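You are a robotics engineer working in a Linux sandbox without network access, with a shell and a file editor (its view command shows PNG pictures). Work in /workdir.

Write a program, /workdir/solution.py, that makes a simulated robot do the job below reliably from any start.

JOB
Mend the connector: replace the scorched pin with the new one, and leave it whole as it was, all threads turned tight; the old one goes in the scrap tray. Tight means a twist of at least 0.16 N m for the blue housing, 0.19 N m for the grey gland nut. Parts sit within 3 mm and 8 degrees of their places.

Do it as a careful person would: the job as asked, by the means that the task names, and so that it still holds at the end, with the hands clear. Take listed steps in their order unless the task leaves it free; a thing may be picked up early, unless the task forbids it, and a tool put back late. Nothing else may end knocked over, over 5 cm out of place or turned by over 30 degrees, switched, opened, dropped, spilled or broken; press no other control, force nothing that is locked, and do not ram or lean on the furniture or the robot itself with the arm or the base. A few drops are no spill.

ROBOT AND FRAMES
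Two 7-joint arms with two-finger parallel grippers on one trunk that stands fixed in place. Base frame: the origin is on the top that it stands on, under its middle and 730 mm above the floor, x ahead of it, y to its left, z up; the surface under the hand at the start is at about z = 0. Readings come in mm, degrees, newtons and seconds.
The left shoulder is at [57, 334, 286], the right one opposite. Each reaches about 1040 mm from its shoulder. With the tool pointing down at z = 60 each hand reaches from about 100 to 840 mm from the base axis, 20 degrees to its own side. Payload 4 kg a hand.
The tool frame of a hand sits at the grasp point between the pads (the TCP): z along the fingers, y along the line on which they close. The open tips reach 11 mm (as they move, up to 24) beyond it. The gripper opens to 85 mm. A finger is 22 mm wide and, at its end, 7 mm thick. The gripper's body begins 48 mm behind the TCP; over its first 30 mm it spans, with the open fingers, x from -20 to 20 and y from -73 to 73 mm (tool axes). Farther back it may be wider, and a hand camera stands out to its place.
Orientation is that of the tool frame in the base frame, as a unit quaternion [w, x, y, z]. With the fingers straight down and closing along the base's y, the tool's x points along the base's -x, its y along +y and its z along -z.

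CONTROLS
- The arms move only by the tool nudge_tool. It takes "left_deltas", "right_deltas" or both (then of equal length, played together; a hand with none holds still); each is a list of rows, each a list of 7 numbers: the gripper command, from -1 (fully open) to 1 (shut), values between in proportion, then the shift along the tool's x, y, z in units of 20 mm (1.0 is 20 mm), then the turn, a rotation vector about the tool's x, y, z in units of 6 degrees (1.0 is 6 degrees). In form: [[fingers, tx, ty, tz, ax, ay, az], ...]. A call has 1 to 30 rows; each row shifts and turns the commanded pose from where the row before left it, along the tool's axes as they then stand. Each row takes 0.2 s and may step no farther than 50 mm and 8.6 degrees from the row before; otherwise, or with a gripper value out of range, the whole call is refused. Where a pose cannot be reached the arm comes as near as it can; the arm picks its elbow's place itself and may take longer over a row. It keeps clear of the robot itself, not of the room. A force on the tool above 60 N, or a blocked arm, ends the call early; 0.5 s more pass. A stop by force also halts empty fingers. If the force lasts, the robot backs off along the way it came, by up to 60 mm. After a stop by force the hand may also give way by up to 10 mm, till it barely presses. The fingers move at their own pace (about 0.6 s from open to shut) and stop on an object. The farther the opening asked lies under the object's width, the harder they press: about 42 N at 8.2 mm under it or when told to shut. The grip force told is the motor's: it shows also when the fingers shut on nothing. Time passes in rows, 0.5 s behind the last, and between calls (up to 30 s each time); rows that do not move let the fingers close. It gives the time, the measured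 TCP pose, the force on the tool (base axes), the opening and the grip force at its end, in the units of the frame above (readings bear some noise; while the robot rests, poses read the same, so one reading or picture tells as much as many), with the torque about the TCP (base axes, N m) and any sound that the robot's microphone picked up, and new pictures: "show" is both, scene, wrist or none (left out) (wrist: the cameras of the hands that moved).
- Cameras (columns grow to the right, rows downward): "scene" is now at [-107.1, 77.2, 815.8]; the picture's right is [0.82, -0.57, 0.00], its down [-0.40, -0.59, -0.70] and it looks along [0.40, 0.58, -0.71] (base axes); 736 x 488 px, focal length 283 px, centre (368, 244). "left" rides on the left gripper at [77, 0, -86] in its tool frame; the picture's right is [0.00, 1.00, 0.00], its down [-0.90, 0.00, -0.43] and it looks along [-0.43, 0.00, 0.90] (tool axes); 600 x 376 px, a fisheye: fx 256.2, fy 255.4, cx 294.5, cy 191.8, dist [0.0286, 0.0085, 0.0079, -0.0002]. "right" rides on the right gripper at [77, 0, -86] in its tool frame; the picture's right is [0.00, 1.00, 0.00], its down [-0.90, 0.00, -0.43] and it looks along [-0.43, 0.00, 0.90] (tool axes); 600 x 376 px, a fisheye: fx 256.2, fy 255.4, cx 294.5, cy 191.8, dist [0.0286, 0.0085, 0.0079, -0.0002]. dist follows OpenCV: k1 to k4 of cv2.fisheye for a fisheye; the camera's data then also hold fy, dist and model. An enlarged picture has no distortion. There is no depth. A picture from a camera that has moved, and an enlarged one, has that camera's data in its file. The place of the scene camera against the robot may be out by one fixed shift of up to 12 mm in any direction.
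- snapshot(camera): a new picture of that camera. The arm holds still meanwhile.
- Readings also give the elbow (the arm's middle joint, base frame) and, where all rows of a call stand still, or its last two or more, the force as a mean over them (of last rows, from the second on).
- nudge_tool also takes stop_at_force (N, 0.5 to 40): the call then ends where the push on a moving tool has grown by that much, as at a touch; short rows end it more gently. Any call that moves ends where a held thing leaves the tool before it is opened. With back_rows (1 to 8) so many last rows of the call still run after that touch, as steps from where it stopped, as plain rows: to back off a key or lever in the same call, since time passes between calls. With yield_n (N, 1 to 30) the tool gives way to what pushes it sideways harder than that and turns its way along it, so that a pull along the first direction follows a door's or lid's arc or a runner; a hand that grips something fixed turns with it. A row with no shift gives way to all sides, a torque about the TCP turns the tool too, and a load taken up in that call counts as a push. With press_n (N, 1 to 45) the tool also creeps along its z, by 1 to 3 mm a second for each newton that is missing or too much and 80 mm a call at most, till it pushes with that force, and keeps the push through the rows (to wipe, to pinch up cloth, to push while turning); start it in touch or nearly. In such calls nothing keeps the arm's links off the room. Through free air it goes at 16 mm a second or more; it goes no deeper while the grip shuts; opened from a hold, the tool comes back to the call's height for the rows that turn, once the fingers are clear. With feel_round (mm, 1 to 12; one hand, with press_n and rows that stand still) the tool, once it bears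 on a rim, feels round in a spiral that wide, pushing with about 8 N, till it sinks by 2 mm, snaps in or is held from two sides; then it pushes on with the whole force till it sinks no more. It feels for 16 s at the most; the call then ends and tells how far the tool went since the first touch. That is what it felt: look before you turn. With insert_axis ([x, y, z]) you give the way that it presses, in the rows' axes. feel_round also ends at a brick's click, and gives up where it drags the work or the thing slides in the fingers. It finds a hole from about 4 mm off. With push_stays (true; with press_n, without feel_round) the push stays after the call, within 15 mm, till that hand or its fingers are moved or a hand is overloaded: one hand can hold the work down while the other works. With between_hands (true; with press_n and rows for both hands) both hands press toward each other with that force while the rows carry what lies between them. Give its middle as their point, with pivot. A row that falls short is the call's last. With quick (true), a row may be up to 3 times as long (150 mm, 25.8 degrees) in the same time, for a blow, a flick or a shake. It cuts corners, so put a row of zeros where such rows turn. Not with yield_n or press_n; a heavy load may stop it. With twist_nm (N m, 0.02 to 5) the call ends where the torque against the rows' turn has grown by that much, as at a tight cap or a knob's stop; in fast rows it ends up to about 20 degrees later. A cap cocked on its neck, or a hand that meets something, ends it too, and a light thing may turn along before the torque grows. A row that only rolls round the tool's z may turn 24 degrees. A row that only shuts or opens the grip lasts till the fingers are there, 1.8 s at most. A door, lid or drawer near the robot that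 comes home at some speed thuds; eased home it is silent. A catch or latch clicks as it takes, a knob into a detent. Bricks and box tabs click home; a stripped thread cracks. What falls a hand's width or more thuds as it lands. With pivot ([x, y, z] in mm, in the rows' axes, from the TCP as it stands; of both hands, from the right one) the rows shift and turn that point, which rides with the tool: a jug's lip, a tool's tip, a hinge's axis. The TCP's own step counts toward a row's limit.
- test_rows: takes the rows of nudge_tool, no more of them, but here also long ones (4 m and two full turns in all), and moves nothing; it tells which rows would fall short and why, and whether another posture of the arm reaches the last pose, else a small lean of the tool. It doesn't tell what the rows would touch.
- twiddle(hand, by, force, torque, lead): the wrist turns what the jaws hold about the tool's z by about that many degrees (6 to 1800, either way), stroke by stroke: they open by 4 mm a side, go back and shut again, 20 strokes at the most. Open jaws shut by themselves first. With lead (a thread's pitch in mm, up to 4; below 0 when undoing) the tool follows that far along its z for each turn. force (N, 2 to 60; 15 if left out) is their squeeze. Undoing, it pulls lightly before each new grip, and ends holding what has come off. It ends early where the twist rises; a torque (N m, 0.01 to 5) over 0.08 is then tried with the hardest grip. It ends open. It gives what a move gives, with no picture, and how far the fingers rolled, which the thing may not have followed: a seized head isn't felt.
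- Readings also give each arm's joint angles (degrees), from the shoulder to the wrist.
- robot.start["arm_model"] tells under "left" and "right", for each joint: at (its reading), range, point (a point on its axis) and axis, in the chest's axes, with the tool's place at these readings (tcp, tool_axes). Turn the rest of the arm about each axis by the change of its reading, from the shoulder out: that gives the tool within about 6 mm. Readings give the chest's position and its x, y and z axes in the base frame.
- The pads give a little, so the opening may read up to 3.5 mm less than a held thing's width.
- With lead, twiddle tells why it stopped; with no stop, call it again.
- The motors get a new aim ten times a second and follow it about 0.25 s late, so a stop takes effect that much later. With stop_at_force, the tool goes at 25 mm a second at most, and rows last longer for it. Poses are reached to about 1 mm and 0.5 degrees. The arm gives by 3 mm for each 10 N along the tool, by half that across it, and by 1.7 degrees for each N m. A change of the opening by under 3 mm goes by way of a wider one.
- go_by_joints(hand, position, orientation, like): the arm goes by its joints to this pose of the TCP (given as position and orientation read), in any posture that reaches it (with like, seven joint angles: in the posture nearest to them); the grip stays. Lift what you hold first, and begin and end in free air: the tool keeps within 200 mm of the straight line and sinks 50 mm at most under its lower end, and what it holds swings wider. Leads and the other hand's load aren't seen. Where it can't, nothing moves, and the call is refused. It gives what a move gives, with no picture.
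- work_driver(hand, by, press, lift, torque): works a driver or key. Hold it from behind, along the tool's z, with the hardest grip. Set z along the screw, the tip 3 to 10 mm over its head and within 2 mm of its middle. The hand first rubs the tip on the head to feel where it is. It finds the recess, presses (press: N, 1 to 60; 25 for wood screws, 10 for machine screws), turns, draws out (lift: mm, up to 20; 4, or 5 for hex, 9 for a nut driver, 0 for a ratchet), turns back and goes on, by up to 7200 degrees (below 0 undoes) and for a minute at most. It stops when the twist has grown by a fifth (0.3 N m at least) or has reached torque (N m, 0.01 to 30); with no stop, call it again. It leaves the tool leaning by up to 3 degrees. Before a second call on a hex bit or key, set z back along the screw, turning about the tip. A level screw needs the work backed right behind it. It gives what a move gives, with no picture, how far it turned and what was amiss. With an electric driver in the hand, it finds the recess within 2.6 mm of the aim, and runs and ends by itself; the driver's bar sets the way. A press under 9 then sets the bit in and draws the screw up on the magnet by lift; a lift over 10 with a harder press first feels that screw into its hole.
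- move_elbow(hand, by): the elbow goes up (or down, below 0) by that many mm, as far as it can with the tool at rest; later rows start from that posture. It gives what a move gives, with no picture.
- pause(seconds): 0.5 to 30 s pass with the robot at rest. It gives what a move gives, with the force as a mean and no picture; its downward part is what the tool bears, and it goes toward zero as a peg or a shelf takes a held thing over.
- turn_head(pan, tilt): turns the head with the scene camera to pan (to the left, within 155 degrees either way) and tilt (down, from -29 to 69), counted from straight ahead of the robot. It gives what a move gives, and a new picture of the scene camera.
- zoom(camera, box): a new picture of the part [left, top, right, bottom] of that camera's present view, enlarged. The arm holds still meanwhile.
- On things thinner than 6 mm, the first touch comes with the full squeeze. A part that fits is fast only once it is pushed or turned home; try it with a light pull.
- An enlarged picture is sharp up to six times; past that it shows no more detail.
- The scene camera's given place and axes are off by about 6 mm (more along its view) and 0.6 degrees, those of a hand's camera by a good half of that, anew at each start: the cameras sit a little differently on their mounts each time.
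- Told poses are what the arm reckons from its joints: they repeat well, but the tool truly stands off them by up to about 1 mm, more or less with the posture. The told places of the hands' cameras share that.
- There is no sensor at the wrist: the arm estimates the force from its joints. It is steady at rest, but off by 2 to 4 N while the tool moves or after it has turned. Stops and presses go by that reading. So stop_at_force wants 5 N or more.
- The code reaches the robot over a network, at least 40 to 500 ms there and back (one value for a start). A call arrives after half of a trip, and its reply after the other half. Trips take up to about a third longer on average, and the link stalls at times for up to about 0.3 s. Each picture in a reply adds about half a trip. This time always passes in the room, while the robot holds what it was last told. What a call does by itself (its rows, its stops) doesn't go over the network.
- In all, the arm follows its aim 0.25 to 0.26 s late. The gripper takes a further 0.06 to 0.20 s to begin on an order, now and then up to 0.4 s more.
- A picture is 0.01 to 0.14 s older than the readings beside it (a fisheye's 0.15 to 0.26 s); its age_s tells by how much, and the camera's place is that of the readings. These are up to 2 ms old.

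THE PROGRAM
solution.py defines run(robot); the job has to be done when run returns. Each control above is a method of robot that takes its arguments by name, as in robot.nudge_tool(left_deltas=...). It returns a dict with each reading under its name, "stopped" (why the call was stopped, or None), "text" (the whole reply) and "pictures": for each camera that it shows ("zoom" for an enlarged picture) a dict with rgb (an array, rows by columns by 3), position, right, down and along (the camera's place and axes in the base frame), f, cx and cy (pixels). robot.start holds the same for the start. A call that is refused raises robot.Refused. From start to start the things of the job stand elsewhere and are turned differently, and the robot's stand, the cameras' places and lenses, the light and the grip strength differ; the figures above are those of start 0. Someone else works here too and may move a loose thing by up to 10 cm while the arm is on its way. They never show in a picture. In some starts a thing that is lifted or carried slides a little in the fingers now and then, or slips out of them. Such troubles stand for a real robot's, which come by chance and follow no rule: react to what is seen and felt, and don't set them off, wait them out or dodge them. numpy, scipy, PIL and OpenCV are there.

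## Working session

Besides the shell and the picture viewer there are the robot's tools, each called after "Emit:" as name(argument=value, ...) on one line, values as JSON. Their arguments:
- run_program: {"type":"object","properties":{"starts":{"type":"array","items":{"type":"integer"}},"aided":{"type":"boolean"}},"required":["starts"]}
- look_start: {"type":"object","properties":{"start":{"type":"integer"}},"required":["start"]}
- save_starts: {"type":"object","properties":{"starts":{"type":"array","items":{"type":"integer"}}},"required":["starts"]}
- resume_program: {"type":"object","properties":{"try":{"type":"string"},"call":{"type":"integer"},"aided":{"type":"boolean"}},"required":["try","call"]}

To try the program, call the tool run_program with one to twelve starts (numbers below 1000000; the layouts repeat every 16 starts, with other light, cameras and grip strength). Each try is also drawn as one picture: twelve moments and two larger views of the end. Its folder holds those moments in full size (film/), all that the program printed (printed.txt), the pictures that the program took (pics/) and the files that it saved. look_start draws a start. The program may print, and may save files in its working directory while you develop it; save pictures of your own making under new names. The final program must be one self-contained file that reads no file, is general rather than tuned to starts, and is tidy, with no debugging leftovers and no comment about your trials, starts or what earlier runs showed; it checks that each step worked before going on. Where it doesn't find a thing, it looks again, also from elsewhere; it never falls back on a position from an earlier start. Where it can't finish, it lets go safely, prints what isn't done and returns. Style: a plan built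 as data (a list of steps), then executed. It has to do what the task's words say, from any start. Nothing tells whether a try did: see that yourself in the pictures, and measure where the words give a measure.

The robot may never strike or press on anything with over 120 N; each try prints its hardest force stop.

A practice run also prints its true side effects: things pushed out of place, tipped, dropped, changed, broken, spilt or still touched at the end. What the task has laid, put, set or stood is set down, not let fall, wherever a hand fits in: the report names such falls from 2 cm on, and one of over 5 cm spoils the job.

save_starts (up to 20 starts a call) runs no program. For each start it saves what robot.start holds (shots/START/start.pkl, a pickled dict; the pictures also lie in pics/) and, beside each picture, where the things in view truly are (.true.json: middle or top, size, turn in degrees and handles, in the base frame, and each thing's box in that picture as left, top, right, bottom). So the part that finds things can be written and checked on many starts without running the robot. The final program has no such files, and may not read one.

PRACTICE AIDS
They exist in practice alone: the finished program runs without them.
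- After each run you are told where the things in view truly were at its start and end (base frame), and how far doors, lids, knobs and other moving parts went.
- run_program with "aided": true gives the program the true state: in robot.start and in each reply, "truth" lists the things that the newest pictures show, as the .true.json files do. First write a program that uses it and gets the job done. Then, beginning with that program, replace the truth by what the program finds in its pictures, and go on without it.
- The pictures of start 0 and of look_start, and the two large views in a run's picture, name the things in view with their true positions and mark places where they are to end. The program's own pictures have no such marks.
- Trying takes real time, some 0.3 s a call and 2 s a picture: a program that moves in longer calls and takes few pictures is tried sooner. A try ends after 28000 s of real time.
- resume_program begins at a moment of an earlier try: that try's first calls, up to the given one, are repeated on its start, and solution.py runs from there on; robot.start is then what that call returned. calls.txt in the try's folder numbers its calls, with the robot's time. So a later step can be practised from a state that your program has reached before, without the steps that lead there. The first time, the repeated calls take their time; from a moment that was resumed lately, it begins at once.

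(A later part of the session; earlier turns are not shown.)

```bash
cd /workdir && cat src/a_geometry.py src/b_shapes.py
```

```text
"""Mends the connector: takes it apart, swaps the scorched pin for the new one and puts it together.

One hand does the work. Parts are found by fitting their outlines to the pictures of that hand's
camera. Lengths are in mm, angles in degrees, forces in newtons.
"""
from collections import namedtuple
from dataclasses import dataclass, field
from itertools import product

import cv2
import numpy as np
from scipy.spatial.transform import Rotation

# ---------------------------------------------------------------- geometry

UP = np.array([0., 0., 1.])


def turn(vector):
    """The rotation matrix of a rotation vector in degrees."""
    return Rotation.from_rotvec(vector, degrees=True).as_matrix()


def turn_vector(matrix):
    return Rotation.from_matrix(matrix).as_rotvec(degrees=True)


def unit(vectors):
    return vectors / np.maximum(np.linalg.norm(vectors, axis=-1, keepdims=True), 1e-9)


def heading(angle):
    return np.array([np.cos(np.radians(angle)), np.sin(np.radians(angle)), 0.])


def bearing(vector):
    return float(np.degrees(np.arctan2(vector[1], vector[0])))


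def nearest_angle(angle, near, period=360.):
    return near + (angle - near + period / 2) % period - period / 2


def apart(a, b):
    """The level distance between two points."""
    return float(np.hypot(a[0] - b[0], a[1] - b[1]))


def at_height(point, z):
    return np.array([point[0], point[1], z], float)


@dataclass
class Pose:
    at: np.ndarray
    axes: np.ndarray = field(default_factory=lambda: np.eye(3))

    def outer(self, points):
        return np.asarray(points, float) @ self.axes.T + self.at

    def inner(self, points):
        return (np.asarray(points, float) - self.at) @ self.axes

    def __matmul__(self, other):
        return Pose(self.outer(other.at), self.axes @ other.axes)

    def inverse(self):
        return Pose(-self.at @ self.axes, self.axes.T)

    def shifted(self, by):
        return Pose(self.at + by, self.axes)

    @property
    def axis(self):
        return self.axes[:, 2]

    @property
    def lean(self):
        return float(np.degrees(np.arccos(np.clip(self.axes[2, 2], -1, 1))))

    @property
    def yaw(self):
        return bearing(self.axes[:, 0])


def upright(at, yaw=0.):
    return Pose(np.array(at, float), turn(UP * yaw))


def tool_axes(yaw, pitch=0.):
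    """Fingers down, the camera opposite to the heading yaw; pitch leans the wrist toward yaw."""
    return turn(UP * yaw) @ np.diag([-1., 1., -1.]) @ turn([0, pitch, 0])

# ---------------------------------------------------------------- the parts

Wall = namedtuple('Wall', 'r0 z0 r1 z1 cue x y', defaults=(0., 0.))
Ring = namedtuple('Ring', 'r z cue x y', defaults=(0., 0.))


@dataclass
class Shape:
    """Turned parts, z up from the foot. A cue names the colour step that is seen at an edge."""
    walls: list
    rings: list

    def __add__(self, other):
        return Shape(self.walls + other.walls, self.rings + other.rings)

    def moved(self, by):
        x, y, z = by
        return Shape([w._replace(x=w.x + x, y=w.y + y, z0=w.z0 + z, z1=w.z1 + z) for w in self.walls],
                     [r._replace(x=r.x + x, y=r.y + y, z=r.z + z) for r in self.rings])

    def middle(self, pose):
        return pose.outer(UP * self.height / 2)

    @property
    def height(self):
        return max(wall.z1 for wall in self.walls)

    @property
    def radius(self):
        return max(wall.r0 + np.hypot(wall.x, wall.y) for wall in self.walls)

    def skin(self):
        """Points all over the walls."""
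        circle = np.array([heading(angle) for angle in range(0, 360, 15)])
        return np.vstack([circle * np.interp(z, [w.z0, w.z1], [w.r0, w.r1]) + [w.x, w.y, z]
                          for w in self.walls for z in np.linspace(w.z0, w.z1, 2 + int((w.z1 - w.z0) / 8))])

    def contains(self, points):
        inside, z = np.zeros(points.shape[:-1], bool), points[..., 2]
        for w in self.walls:
            r = np.hypot(points[..., 0] - w.x, points[..., 1] - w.y)
            inside |= (z >= w.z0) & (z <= w.z1) & (r < np.interp(z, [w.z0, w.z1], [w.r0, w.r1]) - .15)
        return inside

    def outline(self, eye, spacing):
        """Points on the edges as seen from eye, with their tangents, outward normals and cues."""
        pieces = []
        for ring in self.rings:
            angles = np.linspace(0, 2 * np.pi, max(12, int(2 * np.pi * ring.r / spacing)), endpoint=False)
            out = np.stack([np.cos(angles), np.sin(angles), 0 * angles], -1)
            pieces.append((out * ring.r + [ring.x, ring.y, ring.z], np.cross(UP, out), out, ring.cue))
        for w in self.walls:
            sight, slope = eye - [w.x, w.y, w.z0], (w.r1 - w.r0) / (w.z1 - w.z0)
            grazing = (w.r0 + slope * sight[2]) / max(np.hypot(sight[0], sight[1]), 1e-6)
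            if w.cue is None or abs(grazing) > .95:
                continue
            count = max(2, int((w.z1 - w.z0) * np.hypot(*unit(sight)[:2]) / spacing))
            rise = (np.arange(count)[:, None] + .5) / count * (w.z1 - w.z0)
            for side in (-1, 1):
                out = heading(bearing(sight) + side * np.degrees(np.arccos(grazing)))
                points = out * (w.r0 + slope * rise) + UP * rise + [w.x, w.y, w.z0]
                pieces.append((points, 0 * points + unit(UP + slope * out), 0 * points + out, w.cue))
        points, tangents, normals = (np.vstack([piece[i] for piece in pieces]) for i in range(3))
        return points, tangents, normals, np.concatenate([[piece[3]] * len(piece[0]) for piece in pieces])


def pin_shape(metal, sleeve, top):
    return Shape(
        [Wall(3, 2, 3, 42, metal), Wall(5.8, 42, 5.8, 46, metal), Wall(4.55, 46, 4.55, 60, sleeve),
         Wall(4.55, 60, 3, 62, None)],
        [Ring(3, 2, metal), Ring(5.8, 42, metal), Ring(5.8, 46, 'any'), Ring(4.55, 60, 'any'), Ring(2.2, 62, top)])


PIN_PLACES = [13 * heading(angle) for angle in (0, 120, 240)]
ANY_PIN = pin_shape('any', 'any', 'any')
NEW_PIN = pin_shape('any', 'dark', 'dark')
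BRASS_PIN = pin_shape('brass', 'dark', 'dark')
OLD_PIN = pin_shape('dark', 'dark', 'any')
HOUSING = Shape(
    [Wall(27.25, 0, 27.25, 54, 'blue'), Wall(27.25, 54, 15, 68, 'blue'),
     Wall(17.3, 68, 17.3, 80.5, None), Wall(17.3, 80.5, 13, 87, None)],
    [Ring(27.25, 0, 'blue'), Ring(27.25, 54, 'blue'), Ring(13, 87, 'any'), Ring(6.9, 87, 'dark')])
LINER = Shape(
    [Wall(20.9, 0, 20.9, 30, 'any'), Wall(20.9, 30, 20.9, 33, 'dark'), Wall(9.8, 33, 9.8, 45, None)],
    [Ring(20.9, 0, 'any'), Ring(20.9, 30, 'dark'), Ring(20.9, 33, 'dark')])
KEEPER = Shape(
    [Wall(20.45, 0, 20.45, 5, 'red'), Wall(5, 5, 5, 26, None), Wall(5, 26, 4, 27, None)],
    [Ring(20.45, 0, 'red'), Ring(20.45, 5, 'red'), Ring(4, 27, 'any')]
    + [Ring(5.05, 5, 'any', x, y) for x, y, _ in PIN_PLACES])
# The holder with the shroud and its white insert; heights count from the board's top.
SHROUD = Shape(
    [Wall(32, 10, 32, 36, None), Wall(25, 36, 25, 49, None), Wall(27.9, 49, 27.9, 56, 'blue'),
     Wall(23, 56, 23, 64, None)],
    [Ring(27.9, 56, 'blue'), Ring(23, 56, 'not blue'), Ring(23, 64, 'not blue')])
EMPTY_HOLE = Shape([], [Ring(3.4, 64, 'dark')]).moved(PIN_PLACES[0])
PLATE = Shape([Wall(72, 0, 72, 10, None)], [])
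BLOCK = Shape([Wall(15, 0, 15, 30, None)], [])
TRAY = Shape([Wall(45, 0, 45, 22, None, x) for x in (-20, 20)], [])
TRAY_SIZE, TRAY_FLOOR = np.array([110., 80.]), 4.
```

```bash
cd /workdir && cat src/d_hand.py
```

```text
# ---------------------------------------------------------------- the hand

class Trouble(Exception):
    """Something went wrong that another attempt may mend."""


class Hand:
    """One arm with its camera. It keeps count of the commanded pose, which the rows add to."""

    def __init__(self, robot, side):
        self.robot, self.side = robot, side
        self.yaw, self.joints = 0., robot.start[side + '_joint angles']
        self.read(robot.start)
        self.resync()
        self.asked_width = self.width
        self.lens = View(robot.start['pictures'][side])
        self.bracket = self.tool.inverse() @ self.lens.told
        self.mount, self.cramped = None, False
        self.note_posture()

    def note_posture(self):
        """Remembers this posture, and the yaw at which the wrist is in the middle of its range."""
        self.easy_yaw = self.yaw + self.joints[6]
        self.easy_joints = [*self.joints[:6], 0.]

    def relax(self, at):
        """Goes to that point in the remembered posture."""
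        x, y, z, w = map(float, Rotation.from_matrix(tool_axes(self.easy_yaw)).as_quat())
        self.read(self.robot.go_by_joints(hand=self.side, position=[*map(float, at)], orientation=[w, x, y, z],
                                          like=self.easy_joints))
        self.yaw, self.wrist_turned, self.cramped = self.easy_yaw, 0., False
        self.resync()

    def read(self, reply):
        w, x, y, z = reply[self.side + '_orientation']
        self.tool = Pose(np.array(reply[self.side + '_position'], float), Rotation.from_quat([x, y, z, w]).as_matrix())
        self.width = reply[self.side + '_width']
        self.stopped = reply.get('stopped')
        joints = reply[self.side + '_joint angles']
        self.wrist_turned, self.joints = joints[6] - self.joints[6], joints

    def resync(self):
        """Takes the measured pose as the commanded one."""
        self.aim = self.tool
        self.yaw = nearest_angle(bearing(self.tool.axes[:, 1]) - 90, self.yaw - self.wrist_turned)
        self.pitch = float(np.degrees(np.arctan2(-self.tool.axis @ heading(self.yaw), -self.tool.axis[2])))

    def rows_through(self, poses):
        fingers = float(np.clip(1 - 2 * self.asked_width / 85, -1, 1))
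        return [[fingers, *map(float, a.inner(b.at) / 20), *map(float, turn_vector(a.axes.T @ b.axes) / 6)]
                for a, b in zip([self.aim, *poses], poses)]

    def path(self, at, yaw, pitch, pace, turn_pace=7.5):
        """Poses from the commanded one to that one, starting and ending gently."""
        askew = turn_vector(self.aim.axes @ tool_axes(self.yaw, self.pitch).T)
        length = np.linalg.norm(at - self.aim.at)
        angle = np.hypot(yaw - self.yaw, pitch - self.pitch) + np.linalg.norm(askew)
        shares = np.ones(max(1, int(np.ceil(max(length / pace, angle / turn_pace)))))
        if length / len(shares) > 8 or angle / len(shares) > 4:
            shares = np.r_[.5, shares[1:], .5, .2, .05]
        start, change = np.array([self.yaw, self.pitch]), np.array([yaw - self.yaw, pitch - self.pitch])
        return [Pose(self.aim.at + s * (at - self.aim.at), turn(askew * (1 - s)) @ tool_axes(*(start + s * change)))
                for s in np.cumsum(shares) / shares.sum()]

    def play(self, poses, **options):
        """Moves through the poses; tells whether the arm got to the last one."""
        for start in range(0, len(poses), 30):
            batch = poses[start:start + 30]
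            reply = self.robot.nudge_tool(**{self.side + '_deltas': self.rows_through(batch)}, **options)
            self.read(reply)
            miss = self.tool.at - batch[-1].at
            if (self.stopped or 'out of reach' in reply['text'] or np.linalg.norm(miss) > 10
                    or np.linalg.norm(turn_vector(self.tool.axes.T @ batch[-1].axes)) > 4):
                self.resync()
                self.cramped = not self.stopped
                return False
            self.aim = batch[-1].shifted(miss * (np.abs(miss) > 1.7))
            self.yaw = nearest_angle(bearing(self.aim.axes[:, 1]) - 90, self.yaw - self.wrist_turned)
        return True

    def move(self, at=None, yaw=None, pitch=None, pace=28.):
        """A move through free air."""
        at = self.aim.at if at is None else at
        yaw, pitch = self.yaw if yaw is None else yaw, self.pitch if pitch is None else pitch
        if not self.play(self.path(at, yaw, pitch, pace)):
            raise Trouble(self.stopped or 'the arm fell short')
        self.yaw, self.pitch = yaw, pitch

    def twist(self, by, lead):
        """Turns clockwise by that angle, following a thread; tells whether nothing hard was met."""
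        poses = self.path(self.aim.at - UP * lead * by / 360, self.yaw - by, self.pitch, 28)
        return self.play(poses, twist_nm=.55) if by > 0 else self.play(poses)

    def feel(self, by, pace, force=8.):
        """A straight move that ends at a touch; tells whether it went all the way."""
        start, yaw, pitch = self.aim, self.yaw, self.pitch
        count = max(1, int(np.ceil(np.linalg.norm(by) / pace)))
        free = self.play([start.shifted(by * (i + 1) / count) for i in range(count)], stop_at_force=force)
        if not free and 'as much as was asked' in (self.stopped or ''):
            self.aim = start.shifted(unit(by) * ((self.tool.at - start.at) @ unit(by)))
            self.yaw, self.pitch = yaw, pitch
        return free

    def settle(self, point, goal, within=.45):
        """Brings a point of the tool frame over goal; it ends moving down, as the next move will."""
        for _ in range(5):
            miss = at_height(goal - self.tool.outer(point), 0)
            if np.linalg.norm(miss) < within:
                break
            level = self.aim.shifted(.8 * miss)
            if not self.play([level.shifted(2.5 * UP), level]):
                raise Trouble(self.stopped or 'the arm fell short')

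    def reaches(self, *stances):
        """Whether the arm can turn its wrist and then go through these places, yaws and pitches."""
        turning = [(self.aim.at, yaw, 0) for yaw in np.linspace(self.yaw, stances[0][1], 4)[1:]]
        rows = self.rows_through([Pose(at, tool_axes(yaw, pitch)) for at, yaw, pitch in [*turning, *stances]])
        return 'fall short' not in self.robot.test_rows(**{self.side + '_deltas': rows})['text']

    def fingers(self, width):
        """Opens to that width; 0 grips."""
        self.asked_width = width
        self.play([self.aim])

    def twiddle(self, **options):
        self.read(self.robot.twiddle(hand=self.side, **options))
        self.resync()
        self.asked_width = self.width

    def view(self, picture):
        view = View(picture, width=self.width, mount=self.mount)
        view.tool = self.tool = view.told @ self.bracket.inverse()
        return view

    def snapshot(self):
        return self.view(self.robot.snapshot(camera=self.side)['pictures'][self.side])

    def look(self, point, radius):
        """An enlarged picture of what lies within radius of the point."""
        self.lens.told = self.tool @ self.bracket
        self.lens.correct(self.mount)
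        size = np.array(self.lens.rgb.shape[1::-1])
        half = int(np.clip(radius / self.lens.pixel_size(point), size[0] / 12, size[1] / 2 - 1))
        u, v = (int(c) for c in np.clip(self.lens.project(point), half, size - half))
        reply = self.robot.zoom(camera=self.side, box=[u - half, v - half, u + half, v + half])
        return self.view(reply['pictures']['zoom'])
```

```bash
cd /workdir && cat build.sh; grep -n -B3 -A2 "^# -----" solution.py; cat src/c_vision.py
```

```text
#!/bin/bash
cd /workdir; cat src/*.py "$@" > solution.py; python3 -m pyflakes solution.py 2>/dev/null | head; python3 -c "import solution"; rm -f log.txt; wc -l solution.py
11-import numpy as np
12-from scipy.spatial.transform import Rotation
13-
14:# ---------------------------------------------------------------- geometry
15-
16-UP = np.array([0., 0., 1.])
--
91-    """Fingers down, the camera opposite to the heading yaw; pitch leans the wrist toward yaw."""
92-    return turn(UP * yaw) @ np.diag([-1., 1., -1.]) @ turn([0, pitch, 0])
93-
94:# ---------------------------------------------------------------- the parts
95-
96-Wall = namedtuple('Wall', 'r0 z0 r1 z1 cue x y', defaults=(0., 0.))
--
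191-TRAY = Shape([Wall(45, 0, 45, 22, None, x) for x in (-20, 20)], [])
192-TRAY_SIZE, TRAY_FLOOR = np.array([110., 80.]), 4.
193-
194:# ---------------------------------------------------------------- pictures
195-
196-def finger_reach(width):
--
508-    return None
509-
510-
511:# ---------------------------------------------------------------- the hand
512-
513-class Trouble(Exception):
--
656-        return self.view(reply['pictures']['zoom'])
657-
658-
659:# ---------------------------------------------------------------- the job
660-
661-BOARD_LEVEL = 10.       # the board's top, as a first guess
# ---------------------------------------------------------------- pictures

def finger_reach(width):
    """How far the fingertips stand beyond the TCP."""
    return float(np.interp(width, [25, 55, 70, 85], [24, 20.5, 17, 11]))


def hand_contains(points, width, margin=0.):
    """Whether points in the tool frame lie within the fingers, the gripper's body or its camera."""
    x, y, z = points[..., 0], np.abs(points[..., 1]), points[..., 2]
    half, back = width / 2, finger_reach(width) - z
    inner = np.interp(back, [38, 39, 72], [half, half + 3, 8]) * (z > -48)
    outer = np.interp(back, [0, 14, 26, 45, 72], [half + 7.5, half + 8.5, half + 18, half + 25, 73])
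    thick = np.interp(back, [24, 30, 45, 92, 102], [11, 14, 20, 20, 45])
    fingers = (back > -margin) & (np.abs(x) < thick + margin) & (y > inner - margin) & (y < outer + margin)
    return fingers | ((x > 0) & (x < 100 + margin) & (y < 28 + margin) & (z < -64 + margin))


def hand_corners(width):
    """Points that bound the hand from below, in the tool frame."""
    boxes = [(-11, 11, width / 2 + 8, finger_reach(width)), (-20, 20, 73, -48), (-45, 45, 45, -78), (20, 100, 28, -64)]
    return np.array([[x, y, z] for x0, x1, half, z in boxes for x in (x0, x1) for y in (-half, half)])


def blueness(rgb):
    return np.clip((rgb[..., 2] - rgb[..., 0]) / (rgb.sum(-1) + 30) / .25, 0, 1)


def redness(rgb):
    return np.clip(((rgb[..., 0] - 2 * rgb[..., 1] + rgb[..., 2]) / (rgb.sum(-1) + 30) - .12) / .25, 0, 1)


def brassiness(rgb):
    return np.clip((np.log(rgb + 10) @ np.float32([-2, 3, -1]) + .1) / .3, 0, 1)


def darkness(rgb):
    return -np.log(rgb.max(-1) + 15) / .7


CUES = {
    'blue': lambda inner, outer: blueness(inner) - blueness(outer),
    'not blue': lambda inner, outer: blueness(outer) - blueness(inner),
    'red': lambda inner, outer: redness(inner) - redness(outer),
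    'brass': lambda inner, outer: brassiness(inner) - brassiness(outer),
    'dark': lambda inner, outer: darkness(inner) - darkness(outer),
    'any': lambda inner, outer: np.linalg.norm(np.log((inner + 20) / (outer + 20)), axis=-1) / .5,
}


class View:
    """A picture with its camera; tool and width tell where the fingers stood in front of it."""

    def __init__(self, picture, tool=None, width=0., mount=None):
        self.picture, self.tool, self.width = picture, tool, width
        self.rgb = cv2.GaussianBlur(np.asarray(picture['rgb'], np.float32), (0, 0), .7)
        self.focal = np.array([picture['f'], picture.get('fy') or picture['f']], float)
        self.centre = np.array([picture['cx'], picture['cy']], float)
        self.bend = picture['dist'] if picture.get('model') == 'fisheye' else None
        self.told = Pose(np.array(picture['position'], float),
                         np.array([picture['right'], picture['down'], picture['along']], float).T)
        self.correct(mount)

    def correct(self, mount):
        """Puts the camera where it truly sits; mount is that offset in the camera's own frame."""
        self.camera = self.told @ mount if mount else self.told

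    def bent(self, angle):
        return 1 + sum(k * angle ** (2 * i + 2) for i, k in enumerate(self.bend))

    def project(self, points):
        local = self.camera.inner(points)
        if self.bend is None:
            scale = 1 / np.maximum(local[..., 2], 1e-3)
        else:
            off = np.maximum(np.hypot(local[..., 0], local[..., 1]), 1e-9)
            angle = np.arctan2(off, local[..., 2])
            scale = angle * self.bent(angle) / off
        return self.centre + self.focal * local[..., :2] * scale[..., None]

    def on_level(self, pixels, z):
        """Where the rays through those pixels meet the level z."""
        flat = (np.asarray(pixels, float) - self.centre) / self.focal
        off = np.maximum(np.linalg.norm(flat, axis=-1, keepdims=True), 1e-9)
        angle = np.arctan(off)
        if self.bend is not None:
            for _ in range(8):
                angle = off / self.bent(angle)
        ray = np.concatenate([flat / off * np.sin(angle), np.cos(angle)], -1) @ self.camera.axes.T
        return self.camera.at + ray * (z - self.camera.at[2]) / np.minimum(ray[..., 2:], -1e-3)

    def pixel_size(self, point):
        return np.linalg.norm(point - self.camera.at) / self.focal[0]

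    def shows(self, points):
        pixels = self.project(points)
        return ((pixels > 2) & (pixels < np.array(self.rgb.shape[1::-1]) - 3)).all(-1)

    def colours(self, points):
        """The colours at a two-dimensional array of points."""
        return cv2.remap(self.rgb, self.project(points).astype(np.float32), None, cv2.INTER_LINEAR,
                         borderMode=cv2.BORDER_REPLICATE)

    def sees(self, points, solids=()):
        """Which points are in the picture and not behind the fingers or the (shape, pose) solids."""
        toward = self.camera.at - points
        seen = self.shows(points)
        near = points[:, None] + unit(toward)[:, None] * np.r_[np.geomspace(.8, 28, 28), 32:130:4][:, None]
        for shape, pose in solids:
            seen &= ~shape.contains(pose.inner(near)).any(1)
        if self.tool:
            far = self.camera.at - unit(toward)[:, None] * np.arange(55, 150, 2.5)[:, None]
            before = np.arange(55, 150, 2.5) < np.linalg.norm(toward, axis=1)[:, None]
            seen &= ~(hand_contains(self.tool.inner(far), self.width, 1.2) & before).any(1)
        return seen

    def outline(self, shape, pose, others=(), spacing=1.5):
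        """The visible edge points of a part, the way out across each edge, and their cues."""
        points, tangents, normals, cues = shape.outline(pose.inner(self.camera.at), spacing)
        points = pose.outer(points)
        across = unit(np.cross(tangents @ pose.axes.T, points - self.camera.at))
        across *= np.sign((across * (normals @ pose.axes.T)).sum(1))[:, None]
        seen = self.sees(points, [(shape, pose), *others])
        return points[seen], across[seen], cues[seen]

    def contrast(self, inner, outer, cues):
        """How well the colour steps fit the cues, from 0 up; one row for each cue."""
        result = np.zeros(inner.shape[:2], np.float32)
        for cue in set(cues):
            rows = cues == cue
            result[rows] = CUES[cue](inner[rows], outer[rows])
        return result

    def edges(self, shape, pose, reach, others=()):
        """For each outline point: how far out the edge in the picture lies, and how clear it is."""
        points, across, cues = self.outline(shape, pose, others, max(.8, shape.radius / 16))
        if len(points) < 8:
            return points, across, np.zeros(len(points)), np.zeros(len(points))
        grain = max(reach / 12, .6 * self.pixel_size(pose.at))
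        count = int(np.ceil(reach / grain)) + 3
        offsets = np.arange(-count, count + 1) * grain
        colours = self.colours(points[:, None] + across[:, None] * offsets[:, None])
        inner, outer = colours[:, :-2], colours[:, 2:]
        steps = np.maximum(self.contrast(inner, outer, cues), np.minimum(CUES['any'](inner, outer), .15))
        steps = cv2.GaussianBlur(steps + .05 * CUES['any'](inner, outer), (3, 1), 0)
        peaks = (steps[:, 1:-1] >= steps[:, :-2]) & (steps[:, 1:-1] >= steps[:, 2:])
        merit = peaks * np.minimum(steps[:, 1:-1], .3 + .2 * steps[:, 1:-1]) / (1 + (offsets[2:-2] / reach) ** 2)
        best, rows = merit.argmax(1) + 1, np.arange(len(points))
        window = colours[rows[:, None], np.clip(best[:, None] + np.arange(-2, 5), 0, 2 * count)]
        ramp = np.maximum((np.diff(window, axis=1) * (window[:, -1:] - window[:, :1])).sum(-1), 0) ** 2 + 1e-6
        fine = ramp @ (np.arange(6) - 2.5) / ramp.sum(1)
        return points, across, offsets[best + 1] + fine * grain, np.clip(steps[rows, best] / .12 - .3, 0, 1)


Fit = namedtuple('Fit', 'pose quality')


def robust_solve(slopes, gaps, weights, scale, spread, drift):
    """Least squares that discounts outliers; each unknown, with its drift so far, keeps to its spread."""
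    step = np.zeros(slopes.shape[1])
    for narrowing in (3, 2, 1, 1):
        trust = weights / (1 + ((gaps - slopes @ step) / (scale * narrowing)) ** 2) ** 2 / (3 * scale) ** 2
        step = np.linalg.solve((slopes.T * trust) @ slopes + np.diag(spread ** -2.),
                               (slopes.T * trust) @ gaps - drift / spread ** 2)
    return step


def fit(views, shape, guess, spread, reach=3., others=(), frame=np.eye(3)):
    """Fits a part's pose; spread gives how free it is to shift and turn along the axes of frame."""
    pose, drift, spread = guess, np.zeros(6), np.maximum(np.array(spread, float), 1e-3)
    finest = max(.7, 1.5 * views[0].pixel_size(guess.at))
    for band in [*np.geomspace(max(reach, finest), finest, 5), finest]:
        edges = [view.edges(shape, pose, band, others) for view in views]
        points, across, gaps, weights = map(np.concatenate, zip(*edges))
        middle = shape.middle(pose)
        slopes = np.hstack([across @ frame, np.radians(np.cross(points - middle, across)) @ frame])
        step = robust_solve(slopes, gaps, weights, band / 4, spread, drift)
        drift += step
        rotation = turn(frame @ step[3:])
        pose = Pose(middle + frame @ step[:3] + rotation @ (pose.at - middle), rotation @ pose.axes)
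    hits = weights * (np.abs(gaps - slopes @ step) < finest * .5)
    return Fit(pose, float(hits.sum() / max(len(hits), 40 * len(views))))


def best_fit(fits):
    return max(fits, key=lambda found: found.quality, default=Fit(None, 0.))


def ranking(scans):
    """The fits of several scans together, the best first."""
    return sorted((found for fits in scans for found in fits), key=lambda found: -found.quality)


def scan(view, shape, guess, radius, grid, others=()):
    """Tries a part at level shifts round guess; gives rough fits, the best first."""
    tile = min(20., radius)
    ticks = np.arange(-tile, tile + grid / 2, grid)
    shifts = np.stack([*np.meshgrid(ticks, ticks), np.zeros((len(ticks),) * 2)], -1).reshape(-1, 3)
    span = np.arange(-np.ceil((radius - tile) / (2 * tile)), np.ceil((radius - tile) / (2 * tile)) + 1) * 2 * tile
    found = []
    for x in span:
        for y in span:
            pose = guess.shifted([x, y, 0])
            if np.hypot(x, y) > radius + tile or not view.shows(shape.middle(pose)):
                continue
            points, across, cues = view.outline(shape, pose, others, max(2., shape.radius / 5))
            if len(points) < 12:
                continue
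            inner, outer = (view.colours((points + side * grid * across)[:, None] + shifts) for side in (-.8, .8))
            scores = np.clip(view.contrast(inner, outer, cues), 0, .7).sum(0) / .7 / max(len(points), 30)
            found.append(Fit(pose.shifted(shifts[scores.argmax()]), float(scores.max())))
    return ranking([found])


def suspects(view, shape, guesses, others, twins):
    """The likeliest poses of a part in a wide picture.

    The guesses are poses, each with a radius to search; twins are points on things that look alike.
    """
    rough = ranking(scan(view, shape, guess, radius, 2.2, others * (radius < 20))[:5] for guess, radius in guesses)
    heads, poses = [], []
    for pose, quality in rough:
        head = pose.outer(UP * shape.height * .85)
        off_twins = np.linalg.norm(view.project(twins) - view.project(head), axis=1) * view.pixel_size(head)
        distinct = (off_twins > 6).all() and all(np.linalg.norm(head - other) > 10 for other in heads)
        if distinct and quality > .25 and len(poses) < 5:
            heads.append(head)
            poses.append(pose)
    return poses


def triangulate(views, shape, pose, grid, others):
    """Fits a part in any posture to two views, beginning with its pose as the first one shows it."""
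    ray = unit(views[0].camera.at - shape.middle(pose))
    along = ranking(scan(views[1], shape, pose.shifted(ray * step), grid, grid, others) for step in range(-15, 40, 2))
    pose = along[0].pose if along else pose
    for reach in (4., 2.5):
        pose = fit(views, shape, pose, [4, 4, 6, 10, 10, 10], reach, others).pose
    return Fit(pose, min(fit([view], shape, pose, [1, 1, 1, .5, .5, .5], 2., others).quality for view in views))


def blue_housings(view, foot):
    """Rough fits to the things in a wide picture that look like the housing, its foot at that level."""
    count, _, stats, middles = cv2.connectedComponentsWithStats((blueness(view.rgb) > .5).astype(np.uint8))
    found = []
    for label in range(1, count):
        point = view.on_level(middles[label], foot + 35)
        if 700 < stats[label, cv2.CC_STAT_AREA] * view.pixel_size(point) ** 2 < 9000 and np.hypot(*point[:2]) < 1100:
            found += scan(view, HOUSING, upright(at_height(point, foot)), 30, max(2.5, view.pixel_size(point)))[:1]
    return found


def calibrate(views, shape, guess):
    """Finds the camera's offset on its mount and the upright part's place from views all round it."""
    mount, pose, drift = Pose(np.zeros(3)), guess, np.zeros(9)
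    spread = np.array([20, 20, 1.5, 4, 4, 4, .4, .4, .4])
    for rough in (True, False, False):
        seen = []
        for view in views:
            starts = [pose]
            if rough:
                starts += [found.pose for rise in (-5, 0, 5)
                           for found in scan(view, shape, guess.shifted(UP * rise), 18, 2.)]
            alone = best_fit(fit([view], shape, start, [5, 5, 5, .5, .5, 0]) for start in starts).pose
            points, across, gaps, weights = view.edges(shape, alone, .8)
            seen.append((alone.inner(points), view.camera.inner(points + across * gaps[:, None]),
                         across @ view.camera.axes, weights))
        weights = np.concatenate([entry[3] for entry in seen])
        for scale in (10, 3, 1, .4, .2, .2):
            slopes, gaps = [], []
            for view, (model, edge, across, _) in zip(views, seen):
                gaps.append((across * (edge - view.camera.inner(pose.outer(model)))).sum(1))
                slopes.append(np.hstack([across @ view.camera.axes.T, -across, -np.radians(np.cross(edge, across))]))
            step = robust_solve(np.vstack(slopes), np.concatenate(gaps), weights * scale ** 2, scale, spread, drift)
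            drift += step
            pose, mount = pose.shifted(step[:3]), mount @ Pose(step[3:6], turn(step[6:]))
            for view in views:
                view.correct(mount)
    return mount, pose, float(np.average(np.abs(np.concatenate(gaps)) < .8, weights=weights))


def level_grid(centre, half, step):
    ticks = np.arange(-half, half + 1., step)
    return centre + np.stack([*np.meshgrid(ticks, ticks), np.zeros((len(ticks),) * 2)], -1)


def bare_board(views, centre):
    """Points of the board round the connector, and how far the bare wood reaches round each."""
    grid = level_grid(centre, 300, 3)
    ring = np.abs(np.linalg.norm(grid - centre, axis=-1) - 94) < 6
    votes, voters = np.zeros((2, *ring.shape), int)
    for view in views:
        logs, shown = np.log(view.colours(grid) + 8), view.shows(grid)
        tint = np.stack([logs[..., 0] - logs[..., 1], logs[..., 1] - logs[..., 2], logs[..., 1]], -1)
        votes += shown & (np.abs(tint - np.median(tint[ring & shown], 0)) < [.1, .25, .8]).all(-1)
        voters += shown
    bare = ((votes > 0) & (2 * votes >= voters)).astype(np.uint8)
    bare = cv2.morphologyEx(cv2.medianBlur(bare, 3), cv2.MORPH_OPEN, np.ones((5, 5)))
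    labels = cv2.connectedComponents(bare)[1]
    bare = np.isin(labels, labels[ring]) & (bare > 0)
    room = 3 * cv2.distanceTransform(np.pad(bare, 1).astype(np.uint8), cv2.DIST_L2, 5)[1:-1, 1:-1]
    return grid[bare], room[bare]


def find_tray(view, centre, half):
    """The pose of the red tray near centre, a point of the board, or None."""
    grid = level_grid(centre + UP * TRAY.height, half, 2)
    red = ((redness(view.colours(grid)) > .35) & view.shows(grid)).astype(np.uint8)
    count, labels = cv2.connectedComponents(cv2.morphologyEx(red, cv2.MORPH_CLOSE, np.ones((5, 5))))
    for label in range(1, count):
        points = grid[labels == label][:, :2].astype(np.float32)
        middle, size, angle = cv2.minAreaRect(points)
        if (np.abs(np.sort(size)[::-1] - TRAY_SIZE - 3) < 12).all() and 4 * len(points) > .75 * size[0] * size[1]:
            return upright(at_height(middle, centre[2]), angle + 90 * (size[0] < size[1]))
    return None
```

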